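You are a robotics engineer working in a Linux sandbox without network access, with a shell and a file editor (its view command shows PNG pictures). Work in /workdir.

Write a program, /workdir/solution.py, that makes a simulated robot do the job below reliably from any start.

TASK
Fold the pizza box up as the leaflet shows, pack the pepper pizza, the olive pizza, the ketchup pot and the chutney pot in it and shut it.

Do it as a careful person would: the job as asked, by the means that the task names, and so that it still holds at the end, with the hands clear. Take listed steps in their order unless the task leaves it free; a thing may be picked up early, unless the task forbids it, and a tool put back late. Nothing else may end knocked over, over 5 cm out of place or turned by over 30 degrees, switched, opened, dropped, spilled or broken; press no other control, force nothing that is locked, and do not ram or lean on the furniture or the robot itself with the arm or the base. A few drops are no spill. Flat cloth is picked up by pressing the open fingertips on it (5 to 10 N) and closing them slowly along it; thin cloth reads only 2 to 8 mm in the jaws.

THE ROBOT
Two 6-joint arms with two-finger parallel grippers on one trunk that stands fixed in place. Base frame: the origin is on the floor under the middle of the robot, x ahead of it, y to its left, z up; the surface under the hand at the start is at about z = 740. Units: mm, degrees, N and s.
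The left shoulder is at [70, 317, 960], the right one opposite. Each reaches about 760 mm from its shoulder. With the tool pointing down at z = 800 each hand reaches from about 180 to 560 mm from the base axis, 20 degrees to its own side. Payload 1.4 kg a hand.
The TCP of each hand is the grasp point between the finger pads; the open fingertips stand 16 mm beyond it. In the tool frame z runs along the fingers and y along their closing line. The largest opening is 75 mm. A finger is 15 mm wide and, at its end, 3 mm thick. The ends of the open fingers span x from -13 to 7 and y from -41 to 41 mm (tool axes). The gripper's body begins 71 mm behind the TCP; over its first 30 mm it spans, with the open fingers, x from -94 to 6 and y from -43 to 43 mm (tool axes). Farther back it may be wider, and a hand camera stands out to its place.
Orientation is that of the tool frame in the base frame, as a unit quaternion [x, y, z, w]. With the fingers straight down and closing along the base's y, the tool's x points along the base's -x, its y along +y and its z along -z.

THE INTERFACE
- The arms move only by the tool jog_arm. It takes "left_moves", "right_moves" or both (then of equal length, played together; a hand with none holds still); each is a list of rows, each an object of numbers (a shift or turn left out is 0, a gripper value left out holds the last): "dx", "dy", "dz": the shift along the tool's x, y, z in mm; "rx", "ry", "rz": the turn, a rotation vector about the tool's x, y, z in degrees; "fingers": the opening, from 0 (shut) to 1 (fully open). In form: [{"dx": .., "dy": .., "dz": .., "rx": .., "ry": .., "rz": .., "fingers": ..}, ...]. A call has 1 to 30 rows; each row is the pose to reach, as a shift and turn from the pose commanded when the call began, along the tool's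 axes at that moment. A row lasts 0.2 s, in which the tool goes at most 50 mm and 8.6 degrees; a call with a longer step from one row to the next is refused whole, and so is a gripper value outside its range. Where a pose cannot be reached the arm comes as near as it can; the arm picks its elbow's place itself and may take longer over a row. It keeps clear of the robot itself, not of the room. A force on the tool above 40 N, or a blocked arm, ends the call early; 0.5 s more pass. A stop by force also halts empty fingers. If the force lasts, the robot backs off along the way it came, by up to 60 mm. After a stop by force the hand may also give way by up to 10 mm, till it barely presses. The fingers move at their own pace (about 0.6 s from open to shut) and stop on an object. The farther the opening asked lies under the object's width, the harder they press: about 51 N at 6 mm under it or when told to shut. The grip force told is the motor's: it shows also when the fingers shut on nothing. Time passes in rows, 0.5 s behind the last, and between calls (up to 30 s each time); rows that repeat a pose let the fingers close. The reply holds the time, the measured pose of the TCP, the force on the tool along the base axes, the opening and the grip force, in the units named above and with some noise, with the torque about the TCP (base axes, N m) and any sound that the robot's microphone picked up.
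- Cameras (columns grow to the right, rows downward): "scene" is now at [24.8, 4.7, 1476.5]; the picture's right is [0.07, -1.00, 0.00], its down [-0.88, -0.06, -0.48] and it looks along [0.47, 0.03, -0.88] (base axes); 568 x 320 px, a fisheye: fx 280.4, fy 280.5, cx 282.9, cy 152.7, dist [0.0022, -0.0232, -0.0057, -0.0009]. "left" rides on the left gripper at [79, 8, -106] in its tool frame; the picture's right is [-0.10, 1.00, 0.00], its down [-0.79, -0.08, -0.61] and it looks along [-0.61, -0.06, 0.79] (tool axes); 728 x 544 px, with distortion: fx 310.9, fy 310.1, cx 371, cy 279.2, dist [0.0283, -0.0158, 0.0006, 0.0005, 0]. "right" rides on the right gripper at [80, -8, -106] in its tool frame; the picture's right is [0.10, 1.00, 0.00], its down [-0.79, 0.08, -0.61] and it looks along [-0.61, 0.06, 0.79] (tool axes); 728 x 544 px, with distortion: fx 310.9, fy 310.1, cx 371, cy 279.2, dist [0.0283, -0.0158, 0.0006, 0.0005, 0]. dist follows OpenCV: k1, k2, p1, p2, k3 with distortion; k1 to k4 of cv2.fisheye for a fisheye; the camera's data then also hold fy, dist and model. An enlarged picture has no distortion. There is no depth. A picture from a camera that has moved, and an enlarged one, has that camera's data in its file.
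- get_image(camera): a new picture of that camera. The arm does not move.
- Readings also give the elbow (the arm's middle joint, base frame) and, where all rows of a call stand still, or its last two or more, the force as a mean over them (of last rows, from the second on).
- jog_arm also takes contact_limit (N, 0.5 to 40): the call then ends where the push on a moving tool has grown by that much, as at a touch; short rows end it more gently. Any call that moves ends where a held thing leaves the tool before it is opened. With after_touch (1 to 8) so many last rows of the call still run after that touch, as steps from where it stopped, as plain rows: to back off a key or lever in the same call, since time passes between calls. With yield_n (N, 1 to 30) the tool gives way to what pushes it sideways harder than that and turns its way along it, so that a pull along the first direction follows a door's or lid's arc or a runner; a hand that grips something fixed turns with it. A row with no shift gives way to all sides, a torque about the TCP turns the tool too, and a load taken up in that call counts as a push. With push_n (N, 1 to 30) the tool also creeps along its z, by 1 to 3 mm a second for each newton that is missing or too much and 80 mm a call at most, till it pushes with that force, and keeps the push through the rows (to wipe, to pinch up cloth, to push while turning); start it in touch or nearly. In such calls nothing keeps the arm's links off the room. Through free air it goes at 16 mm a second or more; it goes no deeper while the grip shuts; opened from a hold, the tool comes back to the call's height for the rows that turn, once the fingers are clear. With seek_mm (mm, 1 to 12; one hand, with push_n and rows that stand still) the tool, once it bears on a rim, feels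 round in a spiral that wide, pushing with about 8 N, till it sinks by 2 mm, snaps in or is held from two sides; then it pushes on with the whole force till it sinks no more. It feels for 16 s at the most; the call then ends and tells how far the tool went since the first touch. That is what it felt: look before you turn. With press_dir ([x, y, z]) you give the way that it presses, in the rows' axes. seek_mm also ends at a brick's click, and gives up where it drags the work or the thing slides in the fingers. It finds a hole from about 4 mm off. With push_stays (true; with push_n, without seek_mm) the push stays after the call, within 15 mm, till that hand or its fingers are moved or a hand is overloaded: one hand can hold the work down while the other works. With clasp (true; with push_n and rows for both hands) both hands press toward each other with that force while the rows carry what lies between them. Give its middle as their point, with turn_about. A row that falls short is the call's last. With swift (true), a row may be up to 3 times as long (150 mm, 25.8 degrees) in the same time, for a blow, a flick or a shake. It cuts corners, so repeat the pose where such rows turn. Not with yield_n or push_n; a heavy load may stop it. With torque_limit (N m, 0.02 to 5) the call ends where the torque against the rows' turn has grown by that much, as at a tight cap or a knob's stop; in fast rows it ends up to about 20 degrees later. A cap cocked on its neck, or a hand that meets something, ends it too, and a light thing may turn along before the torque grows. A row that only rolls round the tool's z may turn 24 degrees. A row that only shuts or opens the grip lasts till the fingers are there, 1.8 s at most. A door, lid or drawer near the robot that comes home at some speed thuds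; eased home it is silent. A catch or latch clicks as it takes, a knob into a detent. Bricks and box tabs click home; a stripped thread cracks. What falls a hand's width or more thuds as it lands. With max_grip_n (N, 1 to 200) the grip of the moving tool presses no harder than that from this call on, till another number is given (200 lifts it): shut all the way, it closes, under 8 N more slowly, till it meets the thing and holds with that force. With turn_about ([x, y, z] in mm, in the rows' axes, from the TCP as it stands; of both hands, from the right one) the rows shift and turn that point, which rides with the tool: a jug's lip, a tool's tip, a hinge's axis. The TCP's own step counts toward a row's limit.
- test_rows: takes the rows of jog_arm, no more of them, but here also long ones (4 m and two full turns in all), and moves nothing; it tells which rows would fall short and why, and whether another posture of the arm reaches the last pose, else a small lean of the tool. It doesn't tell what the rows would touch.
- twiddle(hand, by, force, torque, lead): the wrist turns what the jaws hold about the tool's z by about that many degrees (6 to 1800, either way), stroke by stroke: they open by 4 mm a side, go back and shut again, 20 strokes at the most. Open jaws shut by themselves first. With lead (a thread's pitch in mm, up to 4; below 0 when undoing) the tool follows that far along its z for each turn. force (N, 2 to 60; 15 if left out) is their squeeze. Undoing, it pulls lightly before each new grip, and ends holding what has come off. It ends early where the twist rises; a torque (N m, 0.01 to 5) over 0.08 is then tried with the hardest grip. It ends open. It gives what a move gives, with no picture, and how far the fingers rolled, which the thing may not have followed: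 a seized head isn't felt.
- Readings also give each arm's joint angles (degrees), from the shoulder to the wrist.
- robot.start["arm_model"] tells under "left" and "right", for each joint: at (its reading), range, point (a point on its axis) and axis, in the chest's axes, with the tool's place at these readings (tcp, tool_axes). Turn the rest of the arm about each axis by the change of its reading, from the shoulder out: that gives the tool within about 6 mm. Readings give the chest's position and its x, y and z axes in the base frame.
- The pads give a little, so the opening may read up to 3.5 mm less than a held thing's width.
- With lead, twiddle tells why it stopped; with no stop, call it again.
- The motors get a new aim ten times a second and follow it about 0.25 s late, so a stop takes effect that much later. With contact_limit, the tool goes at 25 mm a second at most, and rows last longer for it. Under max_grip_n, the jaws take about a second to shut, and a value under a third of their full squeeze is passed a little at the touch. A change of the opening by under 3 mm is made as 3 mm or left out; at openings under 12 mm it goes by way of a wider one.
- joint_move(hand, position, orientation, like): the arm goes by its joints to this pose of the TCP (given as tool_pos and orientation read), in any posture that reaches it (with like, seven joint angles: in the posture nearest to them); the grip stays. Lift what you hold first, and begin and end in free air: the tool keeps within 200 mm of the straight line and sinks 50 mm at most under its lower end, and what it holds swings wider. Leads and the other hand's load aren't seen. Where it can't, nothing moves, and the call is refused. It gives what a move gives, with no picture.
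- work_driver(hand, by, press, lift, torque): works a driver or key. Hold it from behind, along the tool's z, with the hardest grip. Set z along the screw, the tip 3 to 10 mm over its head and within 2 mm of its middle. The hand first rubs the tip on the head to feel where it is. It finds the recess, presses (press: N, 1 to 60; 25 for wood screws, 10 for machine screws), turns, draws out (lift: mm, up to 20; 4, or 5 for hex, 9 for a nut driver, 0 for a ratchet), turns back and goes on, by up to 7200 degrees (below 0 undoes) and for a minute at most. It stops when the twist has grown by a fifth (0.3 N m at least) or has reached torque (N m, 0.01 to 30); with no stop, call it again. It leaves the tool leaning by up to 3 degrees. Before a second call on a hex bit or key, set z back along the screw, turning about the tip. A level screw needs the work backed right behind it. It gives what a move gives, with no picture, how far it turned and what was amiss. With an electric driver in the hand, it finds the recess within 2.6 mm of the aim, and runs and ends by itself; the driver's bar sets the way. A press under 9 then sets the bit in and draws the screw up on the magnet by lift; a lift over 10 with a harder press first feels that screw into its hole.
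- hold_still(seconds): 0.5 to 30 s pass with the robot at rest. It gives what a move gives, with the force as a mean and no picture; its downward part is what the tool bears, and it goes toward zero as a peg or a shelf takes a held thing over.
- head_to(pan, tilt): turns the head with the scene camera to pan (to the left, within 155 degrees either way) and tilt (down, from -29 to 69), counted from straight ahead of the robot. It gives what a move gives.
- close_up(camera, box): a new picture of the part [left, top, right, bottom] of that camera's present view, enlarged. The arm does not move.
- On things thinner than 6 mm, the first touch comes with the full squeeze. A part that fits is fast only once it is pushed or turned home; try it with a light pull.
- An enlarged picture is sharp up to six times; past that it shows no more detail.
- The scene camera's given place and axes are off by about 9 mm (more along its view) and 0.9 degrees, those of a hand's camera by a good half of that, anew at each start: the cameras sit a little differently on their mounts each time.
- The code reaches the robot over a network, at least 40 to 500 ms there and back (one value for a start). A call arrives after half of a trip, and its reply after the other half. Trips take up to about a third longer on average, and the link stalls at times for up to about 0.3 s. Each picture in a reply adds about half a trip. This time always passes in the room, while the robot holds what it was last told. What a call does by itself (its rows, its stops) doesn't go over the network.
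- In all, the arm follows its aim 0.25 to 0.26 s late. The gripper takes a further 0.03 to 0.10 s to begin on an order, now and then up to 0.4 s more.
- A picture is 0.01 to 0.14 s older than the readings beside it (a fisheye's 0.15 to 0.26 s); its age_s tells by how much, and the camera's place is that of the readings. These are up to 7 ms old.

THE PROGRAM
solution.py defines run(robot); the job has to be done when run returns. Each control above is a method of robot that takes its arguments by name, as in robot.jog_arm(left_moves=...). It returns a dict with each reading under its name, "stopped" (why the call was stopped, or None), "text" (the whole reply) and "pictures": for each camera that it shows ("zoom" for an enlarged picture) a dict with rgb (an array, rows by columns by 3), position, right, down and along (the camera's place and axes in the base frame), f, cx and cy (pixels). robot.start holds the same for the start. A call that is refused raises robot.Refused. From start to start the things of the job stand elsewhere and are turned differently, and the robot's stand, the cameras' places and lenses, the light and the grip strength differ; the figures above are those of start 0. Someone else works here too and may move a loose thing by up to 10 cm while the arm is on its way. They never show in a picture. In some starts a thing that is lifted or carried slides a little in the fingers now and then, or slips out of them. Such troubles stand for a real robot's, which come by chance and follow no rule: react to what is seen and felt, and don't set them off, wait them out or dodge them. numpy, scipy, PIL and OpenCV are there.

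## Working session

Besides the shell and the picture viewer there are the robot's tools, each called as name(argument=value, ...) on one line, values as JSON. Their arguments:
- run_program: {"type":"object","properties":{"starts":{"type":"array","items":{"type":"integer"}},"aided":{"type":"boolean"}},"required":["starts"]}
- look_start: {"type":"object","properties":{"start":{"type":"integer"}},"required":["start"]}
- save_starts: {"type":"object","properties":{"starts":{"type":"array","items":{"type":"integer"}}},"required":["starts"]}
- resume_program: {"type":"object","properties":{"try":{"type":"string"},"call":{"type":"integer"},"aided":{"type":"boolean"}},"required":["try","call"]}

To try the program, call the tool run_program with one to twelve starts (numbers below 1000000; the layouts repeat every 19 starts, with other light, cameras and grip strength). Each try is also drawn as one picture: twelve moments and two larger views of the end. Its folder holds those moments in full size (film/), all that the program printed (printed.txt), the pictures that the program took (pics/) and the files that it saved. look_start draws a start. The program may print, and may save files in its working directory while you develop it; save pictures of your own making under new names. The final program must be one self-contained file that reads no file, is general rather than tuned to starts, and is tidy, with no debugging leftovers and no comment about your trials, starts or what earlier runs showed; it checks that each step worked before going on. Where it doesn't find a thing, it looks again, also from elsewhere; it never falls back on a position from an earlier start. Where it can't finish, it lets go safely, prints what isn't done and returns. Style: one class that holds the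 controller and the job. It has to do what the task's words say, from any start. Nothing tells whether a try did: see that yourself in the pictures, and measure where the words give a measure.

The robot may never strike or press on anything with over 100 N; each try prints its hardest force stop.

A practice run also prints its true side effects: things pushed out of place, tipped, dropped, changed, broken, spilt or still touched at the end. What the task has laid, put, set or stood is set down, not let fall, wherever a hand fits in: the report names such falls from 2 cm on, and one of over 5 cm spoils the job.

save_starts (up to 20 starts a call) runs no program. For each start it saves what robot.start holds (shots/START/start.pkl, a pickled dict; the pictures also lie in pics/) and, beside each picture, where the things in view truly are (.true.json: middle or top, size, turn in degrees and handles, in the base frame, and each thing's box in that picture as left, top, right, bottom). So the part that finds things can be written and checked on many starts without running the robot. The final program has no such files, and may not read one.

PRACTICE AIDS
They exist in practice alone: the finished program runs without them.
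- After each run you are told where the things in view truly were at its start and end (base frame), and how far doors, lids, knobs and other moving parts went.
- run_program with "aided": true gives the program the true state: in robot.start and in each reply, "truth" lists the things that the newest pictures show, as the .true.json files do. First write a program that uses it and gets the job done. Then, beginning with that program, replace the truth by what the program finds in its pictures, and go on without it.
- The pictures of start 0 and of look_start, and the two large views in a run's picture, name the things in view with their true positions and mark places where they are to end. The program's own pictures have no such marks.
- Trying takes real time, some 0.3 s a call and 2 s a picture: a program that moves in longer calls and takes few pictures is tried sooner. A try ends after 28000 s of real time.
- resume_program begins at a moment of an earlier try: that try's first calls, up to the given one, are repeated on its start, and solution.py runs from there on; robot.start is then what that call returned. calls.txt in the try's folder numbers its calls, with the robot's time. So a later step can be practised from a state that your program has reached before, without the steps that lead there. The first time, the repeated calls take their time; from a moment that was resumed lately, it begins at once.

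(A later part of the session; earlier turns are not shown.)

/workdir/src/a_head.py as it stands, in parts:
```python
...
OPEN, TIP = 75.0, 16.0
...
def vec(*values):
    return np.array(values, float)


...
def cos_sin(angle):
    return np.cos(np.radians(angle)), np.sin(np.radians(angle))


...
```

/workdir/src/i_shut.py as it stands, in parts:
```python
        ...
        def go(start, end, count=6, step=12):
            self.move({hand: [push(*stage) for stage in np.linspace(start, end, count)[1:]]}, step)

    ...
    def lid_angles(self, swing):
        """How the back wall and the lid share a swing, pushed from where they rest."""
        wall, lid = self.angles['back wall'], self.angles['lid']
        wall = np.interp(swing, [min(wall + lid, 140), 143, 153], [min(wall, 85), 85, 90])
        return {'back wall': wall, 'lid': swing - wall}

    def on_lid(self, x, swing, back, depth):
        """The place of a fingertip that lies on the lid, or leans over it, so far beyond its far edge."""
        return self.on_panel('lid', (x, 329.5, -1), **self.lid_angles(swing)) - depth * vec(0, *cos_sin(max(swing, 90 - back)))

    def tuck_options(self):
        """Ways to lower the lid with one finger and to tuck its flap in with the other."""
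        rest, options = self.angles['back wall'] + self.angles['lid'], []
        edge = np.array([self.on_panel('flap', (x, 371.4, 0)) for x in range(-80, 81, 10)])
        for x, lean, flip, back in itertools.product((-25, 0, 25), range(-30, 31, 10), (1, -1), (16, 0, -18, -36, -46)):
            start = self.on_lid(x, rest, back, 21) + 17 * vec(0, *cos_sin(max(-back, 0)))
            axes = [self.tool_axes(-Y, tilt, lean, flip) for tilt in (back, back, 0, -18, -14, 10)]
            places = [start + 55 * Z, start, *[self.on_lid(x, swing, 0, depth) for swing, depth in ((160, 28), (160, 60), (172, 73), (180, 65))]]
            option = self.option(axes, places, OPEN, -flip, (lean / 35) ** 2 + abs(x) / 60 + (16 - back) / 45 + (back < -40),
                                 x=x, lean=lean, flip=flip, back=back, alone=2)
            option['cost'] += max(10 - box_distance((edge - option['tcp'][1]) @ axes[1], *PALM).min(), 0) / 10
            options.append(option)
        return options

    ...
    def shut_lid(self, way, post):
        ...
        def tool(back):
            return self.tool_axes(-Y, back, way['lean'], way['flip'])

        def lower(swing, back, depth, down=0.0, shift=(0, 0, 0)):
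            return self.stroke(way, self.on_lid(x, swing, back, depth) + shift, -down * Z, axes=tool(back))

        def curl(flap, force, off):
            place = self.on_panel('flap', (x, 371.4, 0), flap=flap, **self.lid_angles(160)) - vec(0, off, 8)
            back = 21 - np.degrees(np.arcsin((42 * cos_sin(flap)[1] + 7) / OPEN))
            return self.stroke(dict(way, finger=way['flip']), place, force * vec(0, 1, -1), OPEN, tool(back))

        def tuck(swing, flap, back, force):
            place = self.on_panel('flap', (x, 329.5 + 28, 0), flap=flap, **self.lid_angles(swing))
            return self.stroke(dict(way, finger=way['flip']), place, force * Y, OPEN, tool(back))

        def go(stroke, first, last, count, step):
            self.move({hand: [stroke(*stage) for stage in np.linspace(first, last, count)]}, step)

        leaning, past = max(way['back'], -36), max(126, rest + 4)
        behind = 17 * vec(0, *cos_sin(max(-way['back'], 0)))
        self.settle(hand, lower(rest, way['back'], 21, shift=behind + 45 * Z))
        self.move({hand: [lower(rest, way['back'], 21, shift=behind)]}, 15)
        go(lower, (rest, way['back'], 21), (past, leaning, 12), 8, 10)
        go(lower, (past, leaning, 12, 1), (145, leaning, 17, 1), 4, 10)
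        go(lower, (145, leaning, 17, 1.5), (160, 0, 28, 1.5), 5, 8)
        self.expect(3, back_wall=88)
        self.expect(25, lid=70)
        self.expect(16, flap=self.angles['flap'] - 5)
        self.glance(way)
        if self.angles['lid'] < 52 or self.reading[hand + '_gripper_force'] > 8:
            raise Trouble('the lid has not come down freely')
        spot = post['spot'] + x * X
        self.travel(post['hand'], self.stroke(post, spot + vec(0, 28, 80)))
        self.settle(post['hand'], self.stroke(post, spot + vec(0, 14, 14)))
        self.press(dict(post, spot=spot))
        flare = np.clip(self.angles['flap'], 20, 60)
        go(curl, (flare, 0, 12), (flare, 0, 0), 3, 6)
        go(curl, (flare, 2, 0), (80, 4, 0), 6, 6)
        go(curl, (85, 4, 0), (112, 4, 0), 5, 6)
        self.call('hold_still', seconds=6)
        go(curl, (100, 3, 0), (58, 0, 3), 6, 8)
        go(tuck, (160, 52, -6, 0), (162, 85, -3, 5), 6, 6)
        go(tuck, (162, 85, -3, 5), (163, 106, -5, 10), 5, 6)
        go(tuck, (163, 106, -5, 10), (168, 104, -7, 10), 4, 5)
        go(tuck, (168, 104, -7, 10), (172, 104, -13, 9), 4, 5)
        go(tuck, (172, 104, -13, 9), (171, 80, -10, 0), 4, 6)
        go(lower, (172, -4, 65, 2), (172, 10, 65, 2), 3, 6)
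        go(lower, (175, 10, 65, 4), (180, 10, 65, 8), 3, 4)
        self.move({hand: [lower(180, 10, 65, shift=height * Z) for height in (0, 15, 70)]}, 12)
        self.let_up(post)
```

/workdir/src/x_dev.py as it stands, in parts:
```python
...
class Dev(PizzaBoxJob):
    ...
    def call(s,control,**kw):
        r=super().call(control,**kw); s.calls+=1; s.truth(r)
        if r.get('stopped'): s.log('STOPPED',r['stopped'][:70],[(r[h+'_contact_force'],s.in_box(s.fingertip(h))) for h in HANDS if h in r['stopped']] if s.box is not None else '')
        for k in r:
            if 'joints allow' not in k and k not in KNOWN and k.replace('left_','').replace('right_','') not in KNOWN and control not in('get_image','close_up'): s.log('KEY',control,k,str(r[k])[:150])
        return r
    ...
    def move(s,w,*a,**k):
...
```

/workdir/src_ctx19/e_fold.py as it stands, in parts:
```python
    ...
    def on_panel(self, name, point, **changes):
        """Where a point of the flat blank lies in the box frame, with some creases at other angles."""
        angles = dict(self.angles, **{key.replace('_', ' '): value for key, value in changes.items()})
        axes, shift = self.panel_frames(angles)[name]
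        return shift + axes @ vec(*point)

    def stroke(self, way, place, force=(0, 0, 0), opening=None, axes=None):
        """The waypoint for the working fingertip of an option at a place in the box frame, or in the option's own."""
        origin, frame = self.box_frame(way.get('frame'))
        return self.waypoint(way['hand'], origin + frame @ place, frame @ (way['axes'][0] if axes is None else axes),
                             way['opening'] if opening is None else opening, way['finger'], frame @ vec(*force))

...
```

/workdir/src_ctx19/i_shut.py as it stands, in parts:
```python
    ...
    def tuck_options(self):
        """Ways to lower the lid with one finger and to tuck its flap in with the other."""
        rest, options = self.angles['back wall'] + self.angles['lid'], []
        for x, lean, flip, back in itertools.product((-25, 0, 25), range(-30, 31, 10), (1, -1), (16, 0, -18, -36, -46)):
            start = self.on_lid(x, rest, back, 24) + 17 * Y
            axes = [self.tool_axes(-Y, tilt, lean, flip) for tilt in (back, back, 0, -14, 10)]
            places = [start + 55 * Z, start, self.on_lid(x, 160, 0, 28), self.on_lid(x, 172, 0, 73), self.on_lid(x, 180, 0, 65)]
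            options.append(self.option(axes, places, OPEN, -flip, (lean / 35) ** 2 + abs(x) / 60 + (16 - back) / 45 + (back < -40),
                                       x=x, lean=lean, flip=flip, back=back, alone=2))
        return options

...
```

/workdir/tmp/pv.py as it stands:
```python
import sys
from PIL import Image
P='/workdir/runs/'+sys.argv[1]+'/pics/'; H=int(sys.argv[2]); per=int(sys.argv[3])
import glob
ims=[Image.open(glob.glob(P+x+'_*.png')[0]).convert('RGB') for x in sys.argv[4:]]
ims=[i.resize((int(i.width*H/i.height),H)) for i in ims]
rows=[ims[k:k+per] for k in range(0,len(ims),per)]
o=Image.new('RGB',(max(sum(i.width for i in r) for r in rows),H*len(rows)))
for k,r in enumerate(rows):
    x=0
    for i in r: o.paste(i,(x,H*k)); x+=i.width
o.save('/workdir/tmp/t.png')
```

resume_program(try="097_start101", call=1132, aided=true)

```text
start 101: the program ran to its end; ended at 2109 s after 91 calls; force stops 1, the hardest at 43 N; side effects: none; picture: runs/101_start101/film.png
truly, at the start (base frame, mm): pizza box middle [341.0, -292.0, 741.0], turned 178.0 degrees; pepper pizza middle [463.0, 51.0, 755.0], turned 167.0 degrees; pizza box inside top [341.0, -294.0, 743.0], turned 178.0 degrees; olive pizza middle [480.0, 136.0, 755.0], turned 171.0 degrees; ketchup pot middle [538.0, 235.0, 760.0], turned 169.0 degrees; chutney pot middle [463.0, 249.0, 760.0], turned 169.0 degrees; pizza box front wall middle [344.0, -171.0, 741.0], turned to -0.0 degrees (shut 90.0, open 0.0); pizza box wall top middle [345.0, -142.0, 741.0], turned to -0.0 degrees (shut 90.0, open 0.0); pizza box inner wall middle [346.0, -114.0, 741.0], turned to 0.0 degrees (shut 90.0, open 0.0); pizza box left front ear middle [471.0, -173.0, 741.0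], turned to -0.0 degrees (shut 90.0, open 0.0); pizza box right front ear middle [218.0, -166.0, 741.0], turned to -0.0 degrees (shut 90.0, open 0.0); pizza box left side middle [467.0, -296.0, 741.0], turned to 0.0 degrees (shut 90.0, open 0.0); pizza box right side middle [214.0, -289.0, 741.0], turned to 0.0 degrees (shut 90.0, open 0.0); blue t-shirt middle [463.0, 499.0, 772.0], its own corners (two of the hem, then the upper outer ends) [[384.0, 495.0, 741.0], [456.0, 503.0, 741.0], [512.0, 401.0, 741.0], [408.0, 576.0, 741.0]], the middle of its top edge [547.0, 477.0, 745.0], 20% lying open; pizza box back wall middle [337.0, -414.0, 741.0], turned to -0.0 degrees (shut 90.0, open 0.0); pizza box left back ear middle [464.0, -417.0, 741.0], turned to 0.0 degrees (shut 90.0, open 0.0)
truly, at the end (base frame, mm): pizza box middle [404.0, -114.0, 741.0], turned 175.0 degrees; pepper pizza middle [424.0, -159.0, 754.0], turned 175.0 degrees; pizza box inside top [404.0, -116.0, 743.0], turned 175.0 degrees; olive pizza middle [434.0, -88.0, 754.0], turned 177.0 degrees; ketchup pot middle [339.0, -147.0, 759.0], turned 106.0 degrees; chutney pot middle [348.0, -81.0, 759.0], turned 136.0 degrees; pizza box right lid wing middle [300.0, -211.0, 873.0], turned to 93.8 degrees (shut 90.0, open 0.0); blue t-shirt middle [463.0, 499.0, 772.0], its own corners (two of the hem, then the upper outer ends) [[384.0, 495.0, 741.0], [456.0, 503.0, 741.0], [512.0, 401.0, 741.0], [408.0, 576.0, 741.0]], the middle of its top edge [547.0, 477.0, 745.0], 20% lying open; pizza box lid flap middle [396.0, -215.0, 972.0], turned to 56.0 degrees (shut 90.0, open 0.0); pizza box lid middle [394.0, -238.0, 871.0], turned to 44.3 degrees (shut 90.0, open 0.0)
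truly, parts that move: pizza box front wall turns from 90 (shut) to 0 (open) degrees: -0 at the start, -0 to 89.5 on the way, 89.5 at the end; pizza box wall top turns from 90 (shut) to 0 (open) degrees: -0 at the start, -0 to 80.4 on the way, 80.4 at the end; pizza box inner wall turns from 90 (shut) to 0 (open) degrees: 0 at the start, 0 to 98.6 on the way, 98.6 at the end; pizza box left front ear turns from 90 (shut) to 0 (open) degrees: -0 at the start, -0 to -0 on the way, -0 at the end; pizza box right front ear turns from 90 (shut) to 0 (open) degrees: -0 at the start, -0 to 89.6 on the way, 89.6 at the end; pizza box left side turns from 90 (shut) to 0 (open) degrees: 0 at the start, 0 to 88.9 on the way, 88.9 at the end; pizza box right side turns from 90 (shut) to 0 (open) degrees: 0 at the start, 0 to 89.4 on the way, 89.4 at the end; pizza box back wall turns from 90 (shut) to 0 (open) degrees: -0 at the start, -0 to 90.5 on the way, 63.6 at the end
shut the lid: the arm was stopped: stopped in row 6 (left hand): the force on the tool passed its limit at 43 N (the readings are from after the stop); the commanded pose is now the measured one
```

```bash
cd /workdir && tmp/g 101_start101 46 200 . 170 | grep -v -e "now box[^=]*$" -e " fit . scene" | sed 's/post \[.*//; s/ w 7[0-9.]*//' 
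```

```text
46 MISS 6 scene 100 [5.1 0.9 2.3 -0 ] {'BW': 17, 'L': 11, 'F': 0, 'RBE': 1, 'RW': 1, 'LBE': -1, 'LW': 1} {'L': (32, 43)} 55
46 LOOKED adopt RBE=86 L=32 RW=94 F=56 box[402 -128 175] SEEN FW90 WT84 IW96 BW42 L36 F52 RS90 RFE90 RBE85 RW91 LS90 LFE90 LBE10 LW4
46 plan shut the lid l{'x': 0, 'lean': -30, 'flip': 1, 'back': -46} r{'spot': [0.0, 107.0, 0.0], 'lean': 0, 'flip': 1} box [399.7 -124.1 176.2]
50 fit 7 left 11.0 [8 -1 0.8 1.8] {'BW': -3, 'L': 3} {} 63
53 shut_lid:26 l [2.9 202.3 196.8] F [-8.9 13.2 0.5] g 0.1 WT=80 LS=89 RS=89 BW=44 LBE=86 LW=98 box[402 -128 175]
53 other [4.1 148.8 145 ] 
56 shut_lid:27 l [1.1 195.5 194.6] F [-6.1 12.3 1.4] g 0.1 BW=42 L=36 box[402 -128 175]
56 other [1.8 143.2 141 ] 
60 step 56.4 36.4 41.6
61 shut_lid:27 l [-1.8 168.3 201.2] F [-6.2 11.4 0.1] g 0.6 BW=48 F=53 box[402 -128 175]
61 other [-0.2 114.7 149 ] 
65 step 53.0 37.6 47.6
66 shut_lid:27 l [-2 140.9 203.8] F [-6.2 9.7 1.1] g 0.2 BW=54 box[402 -128 175]
66 other [-0.3 85.8 153.7] 
70 step 52.9 37.9 54.4
71 shut_lid:27 l [-2.2 113 205.5] F [-5.7 8.7 -0.1] g 0.2 BW=59 L=40 box[402 -128 175]
71 other [-0.2 56.5 156.9] 
75 step 52.9 39.9 59.1
76 shut_lid:27 l [-2.3 86.1 203.8] F [-3.1 5.3 -1.1] g 0.1 BW=64 RBE=88 box[402 -128 175]
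76 other [-0 28.5 156.6] 
80 step 52.9 41.4 64.4
81 shut_lid:27 l [-1.7 59.6 200 ] F [-6.1 8.3 -0.3] g 0.5 BW=69 L=43 box[402 -128 175]
81 other [0.7 0.9 154.2] 
85 step 52.9 43.2 69.2
86 shut_lid:27 l [-1.4 34.4 194.1] F [-6.1 7.8 -0.6] g 0.4 FW=90 IW=99 BW=74 L=45 box[402 -128 175]
86 other [0.8 -25.6 150 ] 
90 step 52.9 45.0 73.8
91 shut_lid:27 l [-1.2 10.5 184.4] F [-5.5 7.4 0 ] g 0.0 BW=79 L=47 box[402 -128 175]
91 other [1.3 -50.4 141.6] 
93 now RFE=90 box[402 -128 175]
95 step 52.9 47.2 78.5
96 shut_lid:28 l [0.4 -38.1 141.4] F [-5.5 5 -0.7] g 0.3 BW=90 L=56 box[402 -128 175]
96 other [2.8 -99.5 99.3] 
99 shut_lid:29 l [-2.2 -41.3 110.2] F [4.5 -4.9 0.1] g 0.2 L=68 box[402 -128 175]
99 other [-1.7 -116.2 107.6] 
102 fit 8 left 11.0 [1.3 3.3 0.1 -1.2] {'L': 3, 'F': 0} {} 69
108 touch_down:4 r [-0 107.3 1 ] F [3.5 0.2 3.3] w 0.0 g 13.1 LBE=90 RBE=90 box[402 -128 175]
109 touch_down:4 r [-0.1 107.1 0.1] F [1.2 1.7 11.2] w 0.0 g 12.9 box[402 -128 175]
110 press:6 r [0.1 108.7 -1.2] F [-3 2 21] w 0.0 g 13.2 box[402 -128 175]
111 shut_lid:41 l [-1.1 -40.8 97.1] F [5.3 -6.1 1.5] g 0.0 L=74 box[402 -128 175]
111 other [-0.6 -114 83.4] 
114 shut_lid:42 l [2.5 -25.5 91.4] F [0.1 -1.3 3.7] g 1.1 BW=86 L=78 F=61 box[401 -132 176]
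114 other [3.3 -96.4 67.2] 
117 STOPPED  6 (left hand): the force on the tool passed its limit a [([3.1, 4.8, 9.6], ([2.3, -58.3, 80.1]))]
117 shut_lid:43 l [1.9 -22.4 91.2] F [-2.8 -5 9.6] g 3.1 F=63 box[401 -133 175]
117 other [2.8 -94.2 69 ] 
119 TROUBLE Trouble('the arm was stopped:  6 (left hand): the force on the tool passed its limit at 43 N (the readings are from after the stop)')
127 route cpu right 1.8 [-22.5 118 ] [6.6 30.5 102.2 45.6 81.6 10.4] [-75 0 95 85 90 0]
129 MISS 9 scene 11.0 [1.6 -2.1 -0.3 0 ] {'BW': -15, 'L': 0, 'F': 1} {'BW': (64, 49)} 82
130 tray seen scene 0.39 [6 -4]
130 LOOKED shut the lid FW=90 WT=80 IW=99 RFE=90 LS=89 RS=89 BW=64 LBE=88 RBE=88 L=44 LW=98 RW=94 F=56 box[404 -114 175] SEEN FW90 WT84 IW96 BW49 L45 F57 RS90 RFE90 RBE85
130 END ['shut the lid'] FW=90 WT=80 IW=99 RFE=90 LS=89 RS=89 BW=64 LBE=88 RBE=88 L=44 LW=98 RW=94 F=56 box[404 -114 175]
```

```bash
cd /workdir; ls runs/101_start101/pics | grep png | tail -14 | tr '\n' ' '; python tmp/pv.py 101_start101 400 3 $(ls runs/101_start101/pics | grep png | tail -8 | head -6 | cut -c1-4 | tr '\n' ' ')
```

```text
1255_zoom.png 1257_zoom.png 1258_left.png 1260_zoom.png 1261_left.png 1262_left.png 1272_zoom.png 1273_left.png 1275_zoom.png 1276_left.png 1278_zoom.png 1279_left.png 1289_zoom.png 1290_zoom.png 
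```

View /workdir/tmp/t.png

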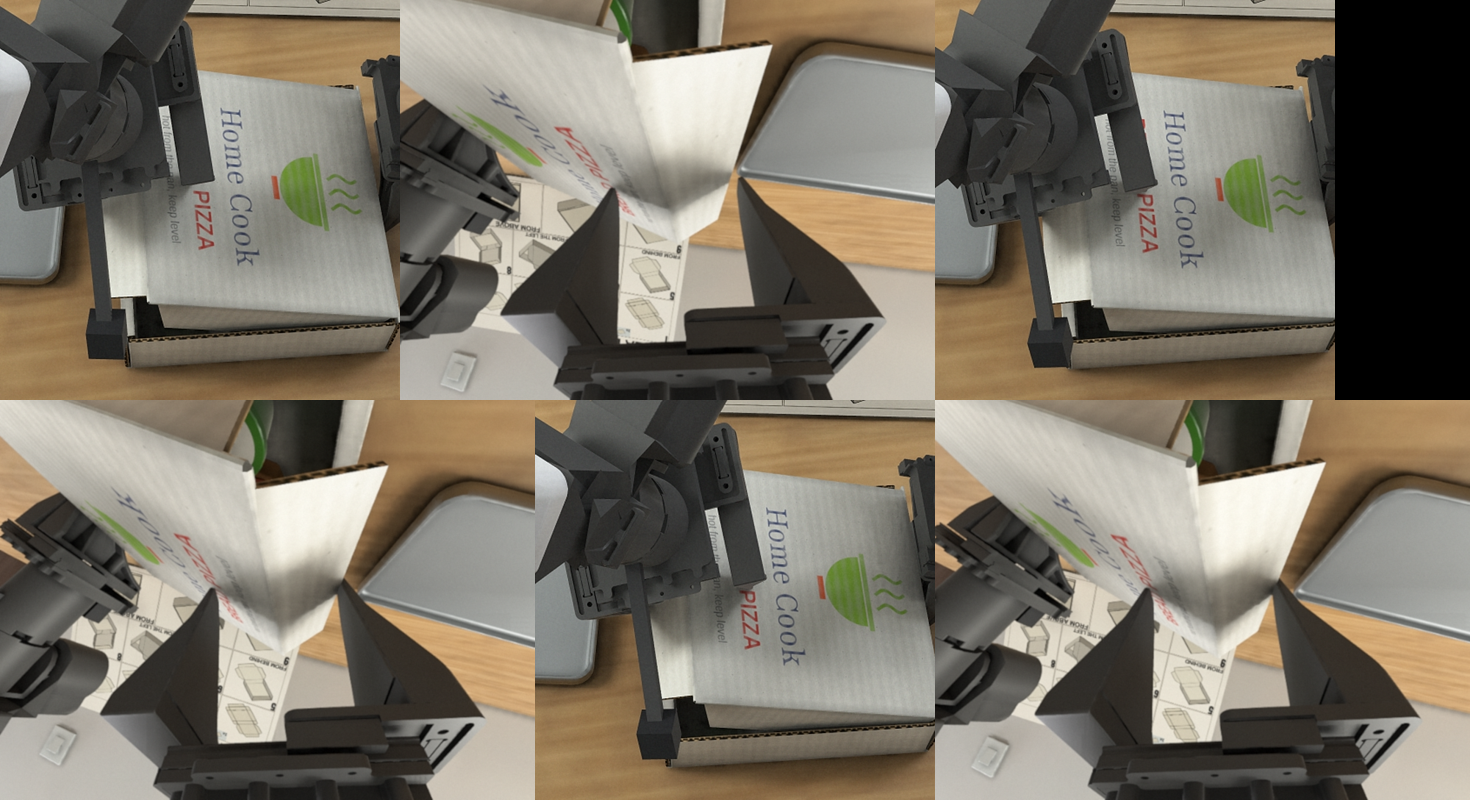

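```bash
cd /workdir; grep -h "shut_lid:3[4-7]" runs/09[01]_start*/log.txt | sed -E 's/^\[[0-9 s]*\] //; s/ lag \[[^]]*\]//; s/box.*//; s/ +/ /g; s/ w 7[0-9.]*//' | head -64
```

```text
shut_lid:35 l tip [ -2.4 -10. 89.6] F [ 4.5 -5. 2.3] g 0.9 BW=86 L=78 F=77 
shut_lid:36 l tip [-3.3 5.5 88. ] F [ 7.8 -9.1 1.9] g 2.9 F=112 
shut_lid:37 l tip [-3.4 2.8 76.8] F [ 2.5 -5.1 5.9] g 3.4 L=82 F=110 
shut_lid:35 l tip [-1. -7.1 88.8] F [ 0.9 -3.2 3.7] g 1.0 BW=86 L=78 F=84 
shut_lid:36 l tip [-1.3 6. 87.9] F [ 1.8 -7.9 4.9] g 3.3 F=113 
shut_lid:37 l tip [-2.2 3.1 74.4] F [-2.2 -4.2 3.9] g 2.8 L=83 F=110 
shut_lid:35 l tip [ 1. -8.8 90.3] F [ 8.8 -5.4 1.5] g 0.3 BW=86 L=77 F=76 
shut_lid:36 l tip [ 0.9 7.8 90.4] F [-2.4 -3.9 2. ] g 1.9 F=112 
shut_lid:37 l tip [ 0.7 5.7 78.1] F [ 0.6 -4. 4.4] g 2.4 L=81 
shut_lid:35 l tip [ -1.1 -10.3 90.4] F [-0.3 -2.3 2.9] g 0.3 BW=86 L=78 F=64 
shut_lid:36 l tip [ 0.3 4.6 87.7] F [-0.4 -5.4 3.9] g 2.5 F=102 
shut_lid:37 l tip [ 4.1 4.1 74.6] F [ 1.2 -2.8 4.3] g 2.5 L=83 
shut_lid:35 l tip [-3.4 -6.5 90.3] F [ 0.1 -2.2 4.1] g 1.1 BW=86 L=78 F=75 
shut_lid:36 l tip [-2.7 9.8 89.9] F [ 3. -5.3 4.4] g 2.4 F=112 
shut_lid:37 l tip [-2.7 7. 78.1] F [ 0.2 -2.9 4.1] g 2.3 L=82 
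shut_lid:35 l tip [-1.2 -7. 90.9] F [-3.9 -1.7 0.6] g 0.1 L=72 F=80 
shut_lid:36 l tip [-2.1 11.2 91.9] F [ 2.1 -4.2 4. ] g 0.0 F=116 
shut_lid:37 l tip [-2.8 7.6 80.1] F [ 0.7 -3.8 5.6] g 0.0 L=76 
shut_lid:35 l tip [-4.4 -3. 90.7] F [ 1.4 -4. 3. ] g 1.5 BW=86 L=76 F=82 
shut_lid:36 l tip [-3.8 13. 89.7] F [ 1.1 -8.2 4.6] g 2.7 F=115 
shut_lid:37 l tip [-4.5 9.7 76.9] F [-0.5 -3.4 4.4] g 2.1 L=82 F=112 
shut_lid:35 l tip [-4.4 -7.8 88.9] F [-1.4 -1.8 2.9] g 1.2 BW=86 L=79 F=73 
shut_lid:36 l tip [-3.9 5.4 87.3] F [ 4.3 -9.8 3.2] g 3.2 F=109 
shut_lid:37 l tip [-4.4 2.6 74.8] F [ 2.2 -4.3 5.3] g 3.2 L=84 F=107 
shut_lid:35 l tip [-4.9 -7.5 91.2] F [ 5.1 -5.6 2.2] g 0.8 BW=86 F=80 L=76 
shut_lid:36 l tip [-5. 11. 92.4] F [ 5.9 -8.1 2.9] g 2.5 F=117 
shut_lid:37 l tip [-6.2 7.2 77.9] F [-4.5 -0.8 2.5] g 2.4 F=114 L=81 
shut_lid:35 l tip [ 4.2 -7.3 88.5] F [ 4.5 -3.1 1.7] g 1.1 BW=86 L=77 F=74 
shut_lid:36 l tip [ 4.6 9. 88.3] F [ 0.2 -3.7 4.7] g 1.9 F=110 
shut_lid:37 l tip [ 4. 6.8 75.4] F [-1. -2.8 3.8] g 1.9 L=82 
```

```bash
cd /workdir && python - <<'EOF'
p='src/i_shut.py'; s=open(p).read()
a=s.index("        def curl("); b=s.index("        def tuck(")
s=s[:a]+'''        def curl(flap, back, force, off):
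            place = self.on_panel('flap', (x, 371.4, 0), flap=flap, **self.lid_angles(157)) + vec(0, -off, off / 3 - 8)
            return self.stroke(dict(way, finger=way['flip']), place, force * Y, OPEN, tool(back))

'''+s[b:]
a=s.index("        flare = np.clip("); b=s.index("        go(tuck, (162, 85, -3, 5), (163")
s=s[:a]+'''        flare = max(self.angles['flap'], 15)
        if flare < 62:
            back = 23 - np.degrees(np.arcsin((42 * cos_sin(flare)[1] + 10) / OPEN))
            go(curl, (flare, back, 0, 12), (flare, back, 3, 0), 4, 6)
            go(curl, (flare, back, 3, 0), (85, -29, 4, 0), 7, 6)
            go(curl, (85, -29, 4, 0), (110, -26, 4, 0), 4, 6)
            self.call('hold_still', seconds=6)
            go(curl, (100, -24, 3, 0), (55, -12, 0, 3), 6, 8)
            flare = 55
        go(tuck, (161, flare, -1, 0), (162, 85, -3, 5), 5, 6)
'''+s[b:]
s=s.replace("(back, back, 0, -18, -14, 10)","(back, back, 0, -26, -14, 10)")
open(p,'w').write(s)
EOF
./mk.sh dev/c1.py runs/098_start101/state_39_find_the_blank.pkl; tail -2 runs/099_start101/calls.txt; cat > tmp/s <<'EOF'
#!/bin/bash
/workdir/tmp/g $1 ${2:-46} ${3:-400} . ${4:-150} | grep -v -e "now box[^=]*$" -e " fit [0-9]* scene" -e touch_down -e "tray seen" | sed 's/post \[.*//; s/ w 7[0-9.]*//' | awk '/ other /{printf " O%s\n", substr($0,index($0,"[")); next} /shut_lid:/{printf "%s", $0; next} {print}'
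EOF
chmod +x tmp/s
```

```text
1199 2106.8 s close_up
1200 2107.6 s close_up
```

resume_program(try="097_start101", call=1132, aided=true)

```text
start 101: the program ran to its end; ended at 2132 s after 81 calls; force stops 0; side effects: none; picture: runs/102_start101/film.png
truly, at the start (base frame, mm): pizza box middle [341.0, -292.0, 741.0], turned 178.0 degrees; pepper pizza middle [463.0, 51.0, 755.0], turned 167.0 degrees; pizza box inside top [341.0, -294.0, 743.0], turned 178.0 degrees; olive pizza middle [480.0, 136.0, 755.0], turned 171.0 degrees; ketchup pot middle [538.0, 235.0, 760.0], turned 169.0 degrees; chutney pot middle [463.0, 249.0, 760.0], turned 169.0 degrees; pizza box front wall middle [344.0, -171.0, 741.0], turned to -0.0 degrees (shut 90.0, open 0.0); pizza box wall top middle [345.0, -142.0, 741.0], turned to -0.0 degrees (shut 90.0, open 0.0); pizza box inner wall middle [346.0, -114.0, 741.0], turned to 0.0 degrees (shut 90.0, open 0.0); pizza box left front ear middle [471.0, -173.0, 741.0], turned to -0.0 degrees (shut 90.0, open 0.0); pizza box right front ear middle [218.0, -166.0, 741.0], turned to -0.0 degrees (shut 90.0, open 0.0); pizza box left side middle [467.0, -296.0, 741.0], turned to 0.0 degrees (shut 90.0, open 0.0); pizza box right side middle [214.0, -289.0, 741.0], turned to 0.0 degrees (shut 90.0, open 0.0); blue t-shirt middle [463.0, 499.0, 772.0], its own corners (two of the hem, then the upper outer ends) [[384.0, 495.0, 741.0], [456.0, 503.0, 741.0], [512.0, 401.0, 741.0], [408.0, 576.0, 741.0]], the middle of its top edge [547.0, 477.0, 745.0], 20% lying open; pizza box back wall middle [337.0, -414.0, 741.0], turned to -0.0 degrees (shut 90.0, open 0.0); pizza box left back ear middle [464.0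, -417.0, 741.0], turned to 0.0 degrees (shut 90.0, open 0.0)
truly, at the end (base frame, mm): pizza box middle [409.0, -122.0, 741.0], turned 176.0 degrees; pepper pizza middle [429.0, -168.0, 754.0], turned 176.0 degrees; pizza box inside top [408.0, -123.0, 743.0], turned 176.0 degrees; olive pizza middle [438.0, -95.0, 754.0], turned 177.0 degrees; ketchup pot middle [343.0, -156.0, 759.0], turned 106.0 degrees; chutney pot middle [353.0, -88.0, 759.0], turned 136.0 degrees; blue t-shirt middle [463.0, 499.0, 772.0], its own corners (two of the hem, then the upper outer ends) [[384.0, 495.0, 741.0], [456.0, 503.0, 741.0], [512.0, 401.0, 741.0], [408.0, 576.0, 741.0]], the middle of its top edge [547.0, 477.0, 745.0], 20% lying open; pizza box right lid wing middle [307.0, -194.0, 865.0], turned to 93.8 degrees (shut 90.0, open 0.0); pizza box lid flap middle [403.0, -193.0, 976.0], turned to -19.3 degrees (shut 90.0, open 0.0); pizza box lid middle [401.0, -220.0, 868.0], turned to 55.5 degrees (shut 90.0, open 0.0)
truly, parts that move: pizza box front wall turns from 90 (shut) to 0 (open) degrees: -0 at the start, -0 to 89.5 on the way, 89.5 at the end; pizza box wall top turns from 90 (shut) to 0 (open) degrees: -0 at the start, -0 to 80.4 on the way, 80.4 at the end; pizza box inner wall turns from 90 (shut) to 0 (open) degrees: 0 at the start, 0 to 98.6 on the way, 98.6 at the end; pizza box left front ear turns from 90 (shut) to 0 (open) degrees: -0 at the start, -0 to -0 on the way, -0 at the end; pizza box right front ear turns from 90 (shut) to 0 (open) degrees: -0 at the start, -0 to 89.6 on the way, 89.6 at the end; pizza box left side turns from 90 (shut) to 0 (open) degrees: 0 at the start, 0 to 89.5 on the way, 89.5 at the end; pizza box right side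 turns from 90 (shut) to 0 (open) degrees: 0 at the start, 0 to 89.5 on the way, 89.5 at the end; pizza box back wall turns from 90 (shut) to 0 (open) degrees: -0 at the start, -0 to 90.5 on the way, 63.8 at the end
```

```bash
cd /workdir && tmp/s 102_start101
```

```text
46 MISS 6 scene 100 [5.1 0.9 2.3 -0 ] {'BW': 17, 'L': 11, 'F': 0, 'RBE': 1, 'RW': 1, 'LBE': -1, 'LW': 1} {'L': (32, 43)} 55
46 LOOKED adopt RBE=86 L=32 RW=94 F=56 box[402 -128 175] SEEN FW90 WT84 IW96 BW42 L36 F52 RS90 RFE90 RBE85 RW91 LS90 LFE90 LBE10 LW4
46 plan shut the lid l{'x': 0, 'lean': -30, 'flip': 1, 'back': -46} r{'spot': [0.0, 107.0, 0.0], 'lean': 0, 'flip': 1} box [399.7 -124.1 176.2]
50 fit 7 left 11.0 [6.6 -1.3 0.8 3.5] {'BW': -2, 'L': 3} {} 68
53 shut_lid:25 l [0.8 201.4 203.4] F [-8.3 13.9 -0.1] g 0.0 WT=80 LS=89 RS=89 BW=45 LBE=86 LW=98 box[402 -128 175] O[1.4 148.4 151 ] 
56 shut_lid:26 l [-4.4 11.9 188.4] F [-5.5 7.7 -0.5] g 0.1 FW=90 IW=99 RFE=90 L=47 box[402 -128 175] O[-2.5 -48.7 145.1] 
59 shut_lid:27 l [-2.1 -36.8 145 ] F [-3 2.9 -1.6] g 0.0 L=56 box[402 -128 175] O[-0.1 -97.7 102.1] 
62 shut_lid:28 l [-5.2 -39.7 112.8] F [4.7 -4.9 0.6] g 0.1 L=66 box[402 -128 175] O[-4.7 -114.6 110 ] 
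65 fit 8 left 11.0 [0.8 2.7 -0.2 -1.2] {'L': 3, 'F': -1} {} 70
77 press:6 r [-0.2 107.5 -1.3] F [-3.8 1.4 19.6] w 0.0 g 13.4 box[402 -128 175]
78 shut_lid:42 l [-5.3 -25.2 117.3] F [5.7 -6.3 0.6] g 0.1 BW=89 L=65 box[402 -128 175] O[-5.6 -97.1 97.8] 
81 shut_lid:43 l [-3.8 -17.2 119.4] F [-3.8 4.2 -1.4] g 0.3 BW=86 box[402 -128 175] O[-4.5 -81 80.9] 
84 shut_lid:44 l [-6.4 10 121.7] F [4.9 -6.2 1.6] g 0.3 BW=82 L=62 box[402 -128 175] O[-8.3 -54 83.6] 
88 shut_lid:46 l [-9.7 -15.8 121.6] F [-1.9 2.3 -1.3] g 2.7 BW=90 L=57 F=32 box[403 -122 175] O[-9.2 -87 98.4] 
90 now L=59 F=24 box[403 -121 176]
91 shut_lid:48 l [-10.4 -5.3 93.7] F [1.9 -5.9 3.4] g 1.2 BW=86 L=76 F=-42 box[405 -132 175] O[-9.5 -80 87.1] 
94 shut_lid:49 l [-10.8 11.7 95.5] F [-1.1 -7.4 6.9] g 2.3 F=-61 box[405 -132 175] O[-10.5 -62.4 84.1] 
97 shut_lid:50 l [-10.9 7.4 80.8] F [-1.6 -4 4.6] g 2.8 L=82 F=-65 box[405 -132 175] O[-10.4 -66.3 67.6] 
100 shut_lid:51 l [-10.2 5.3 73.6] F [-7 1.5 0.9] g 2.6 L=86 box[405 -133 175] O[-10.2 -66.6 52.8] 
103 shut_lid:52 l [-9.6 -7.3 71.9] F [-5.9 6.8 -1.1] g 1.7 BW=89 L=82 F=-53 box[404 -132 175] O[-8.6 -80.1 54.4] 
106 shut_lid:53 l [-7.3 -5.7 73.2] F [4.5 -7 3.4] g 2.2 F=-80 box[404 -132 175] O[-6.4 -80.2 81.5] 
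109 shut_lid:54 l [0.1 -22.8 51.3] F [-1.1 0.7 11.1] g 1.3 L=93 F=-72 box[403 -133 175] O[1 -96.4 64.9] 
112 shut_lid:55 l [-4.7 -21.6 118.8] F [-1.1 -0.4 -3.1] g 0.0 L=70 F=-28 box[404 -133 175] O[-4.1 -94.8 132.6] 
118 MISS 9 scene 11.0 [1.1 -1.1 -0.1 0 ] {'BW': -13, 'L': 3, 'F': 102} {'BW': (64, 51), 'F': (-19, 82)} 68
118 MISS 9 scene 30 [1.4 -1.5 -0.5 0 ] {'BW': -13, 'L': 3, 'F': 145} {'BW': (64, 51), 'F': (-19, 126)} 72
118 MISS 9 scene 11.0 [1.2 -1.1 -0 0 ] {'BW': -12, 'L': 1, 'F': 51} {'BW': (64, 52), 'F': (-19, 31)} 75
119 MISS 10 scene 100 [1.5 -0.9 -0.5 -0 ] {'BW': -31, 'L': 4, 'F': 154, 'RBE': 0, 'RW': -2, 'LBE': -2, 'LW': -1} {'F': (-19, 135)} 78
119 MISS 10 scene 11.0 [1.5 -0.5 0.1 -0 ] {'BW': -26, 'L': -2, 'F': 150, 'RBE': 0, 'RW': -5, 'LBE': -1, 'LW': 0} {'F': (-19, 131)} 77
120 LOOKED shut the lid FW=90 WT=80 IW=99 RFE=90 LS=90 RS=90 BW=64 LBE=88 RBE=88 L=56 LW=98 RW=94 F=-19 box[409 -122 176] SEEN FW90 WT84 IW96 BW54 L53
120 END ['shut the lid'] FW=90 WT=80 IW=99 RFE=90 LS=90 RS=90 BW=64 LBE=88 RBE=88 L=56 LW=98 RW=94 F=-19 box[409 -122 176]
```

```bash
cd /workdir && python - <<'EOF'
p='src/i_shut.py'; s=open(p).read()
a=s.index("        def curl("); b=s.index("        def go(stroke")
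s=s[:a]+'''        def tuck(swing, flap, reach, back, force):
            place = self.on_panel('flap', (x, 329.5 + reach, 0), flap=flap, **self.lid_angles(swing))
            return self.stroke(dict(way, finger=way['flip']), place, force * Y, OPEN, tool(back))

'''+s[b:]
a=s.index("        flare = max("); b=s.index("        go(lower, (172, -4, 65, 2)")
s=s[:a]+'''        flare = np.clip(self.angles['flap'], 10, 65)
        level = 19 - np.degrees(np.arcsin(36 * cos_sin(flare)[1] / OPEN))
        self.move({hand: [lower(161, level + 7, 22, 1.5), tuck(161, flare, 36, level + 2, 0)]}, 6)
        go(tuck, (160.5, flare + 4, 36, level - 4, 1), (161, 85, 36, -9, 3.5), 6, 6)
        go(tuck, (161, 85, 36, -9, 3.5), (163, 106, 33, -7, 7.5), 5, 6)
        go(tuck, (163, 106, 33, -7, 7.5), (168, 104, 30, -7, 8), 4, 5)
        go(tuck, (168, 104, 30, -7, 8), (172, 104, 28, -12, 8), 4, 5)
        go(tuck, (172, 104, 28, -12, 8), (171, 80, 28, -10, 0), 4, 6)
'''+s[b:]
s=s.replace("(back, back, 0, -26, -14, 10)","(back, back, 0, -14, 10)")
s=s.replace("*[self.on_lid(x, swing, 0, depth) for swing, depth in ((160, 28), (160, 60), (172, 73), (180, 65))]]","self.on_lid(x, 160, 0, 23), self.on_lid(x, 172, 0, 73), self.on_lid(x, 180, 0, 65)]")
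s=s.replace("(160, 0, 28, 1.5), 5, 8)","(160, 0, 23, 1.5), 5, 8)")
open(p,'w').write(s)
EOF
./mk.sh dev/c1.py runs/098_start101/state_39_find_the_blank.pkl
```

```text
(no output)
```

resume_program(try="097_start101", call=1132, aided=true)

```text
start 101: the program ran to its end; ended at 2108 s after 66 calls; force stops 0; side effects: none; picture: runs/103_start101/film.png
truly, at the start (base frame, mm): pizza box middle [341.0, -292.0, 741.0], turned 178.0 degrees; pepper pizza middle [463.0, 51.0, 755.0], turned 167.0 degrees; pizza box inside top [341.0, -294.0, 743.0], turned 178.0 degrees; olive pizza middle [480.0, 136.0, 755.0], turned 171.0 degrees; ketchup pot middle [538.0, 235.0, 760.0], turned 169.0 degrees; chutney pot middle [463.0, 249.0, 760.0], turned 169.0 degrees; pizza box front wall middle [344.0, -171.0, 741.0], turned to -0.0 degrees (shut 90.0, open 0.0); pizza box wall top middle [345.0, -142.0, 741.0], turned to -0.0 degrees (shut 90.0, open 0.0); pizza box inner wall middle [346.0, -114.0, 741.0], turned to 0.0 degrees (shut 90.0, open 0.0); pizza box left front ear middle [471.0, -173.0, 741.0], turned to -0.0 degrees (shut 90.0, open 0.0); pizza box right front ear middle [218.0, -166.0, 741.0], turned to -0.0 degrees (shut 90.0, open 0.0); pizza box left side middle [467.0, -296.0, 741.0], turned to 0.0 degrees (shut 90.0, open 0.0); pizza box right side middle [214.0, -289.0, 741.0], turned to 0.0 degrees (shut 90.0, open 0.0); blue t-shirt middle [463.0, 499.0, 772.0], its own corners (two of the hem, then the upper outer ends) [[384.0, 495.0, 741.0], [456.0, 503.0, 741.0], [512.0, 401.0, 741.0], [408.0, 576.0, 741.0]], the middle of its top edge [547.0, 477.0, 745.0], 20% lying open; pizza box back wall middle [337.0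, -414.0, 741.0], turned to -0.0 degrees (shut 90.0, open 0.0); pizza box left back ear middle [464.0, -417.0, 741.0], turned to 0.0 degrees (shut 90.0, open 0.0)
truly, at the end (base frame, mm): pizza box middle [403.0, -130.0, 741.0], turned 176.0 degrees; pepper pizza middle [423.0, -173.0, 754.0], turned 176.0 degrees; pizza box inside top [403.0, -131.0, 743.0], turned 176.0 degrees; olive pizza middle [433.0, -101.0, 754.0], turned 177.0 degrees; ketchup pot middle [338.0, -160.0, 759.0], turned 106.0 degrees; chutney pot middle [347.0, -94.0, 759.0], turned 136.0 degrees; pizza box right lid wing middle [302.0, -205.0, 866.0], turned to 93.8 degrees (shut 90.0, open 0.0); blue t-shirt middle [463.0, 499.0, 772.0], its own corners (two of the hem, then the upper outer ends) [[384.0, 495.0, 741.0], [456.0, 503.0, 741.0], [512.0, 401.0, 741.0], [408.0, 576.0, 741.0]], the middle of its top edge [547.0, 477.0, 745.0], 20% lying open; pizza box lid middle [396.0, -232.0, 869.0], turned to 54.9 degrees (shut 90.0, open 0.0); pizza box lid flap middle [399.0, -191.0, 969.0], turned to 35.4 degrees (shut 90.0, open 0.0); pizza box right back ear middle [323.0, -219.0, 767.0], turned to 86.7 degrees (shut 90.0, open 0.0)
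truly, parts that move: pizza box front wall turns from 90 (shut) to 0 (open) degrees: -0 at the start, -0 to 89.5 on the way, 89.5 at the end; pizza box wall top turns from 90 (shut) to 0 (open) degrees: -0 at the start, -0 to 80.4 on the way, 80.4 at the end; pizza box inner wall turns from 90 (shut) to 0 (open) degrees: 0 at the start, 0 to 98.6 on the way, 98.6 at the end; pizza box left front ear turns from 90 (shut) to 0 (open) degrees: -0 at the start, -0 to -0 on the way, -0 at the end; pizza box right front ear turns from 90 (shut) to 0 (open) degrees: -0 at the start, -0 to 89.6 on the way, 89.6 at the end; pizza box left side turns from 90 (shut) to 0 (open) degrees: 0 at the start, 0 to 89.1 on the way, 89.1 at the end; pizza box right side turns from 90 (shut) to 0 (open) degrees: 0 at the start, 0 to 89.4 on the way, 89.4 at the end; pizza box back wall turns from 90 (shut) to 0 (open) degrees: -0 at the start, -0 to 90.5 on the way, 72.6 at the end
```

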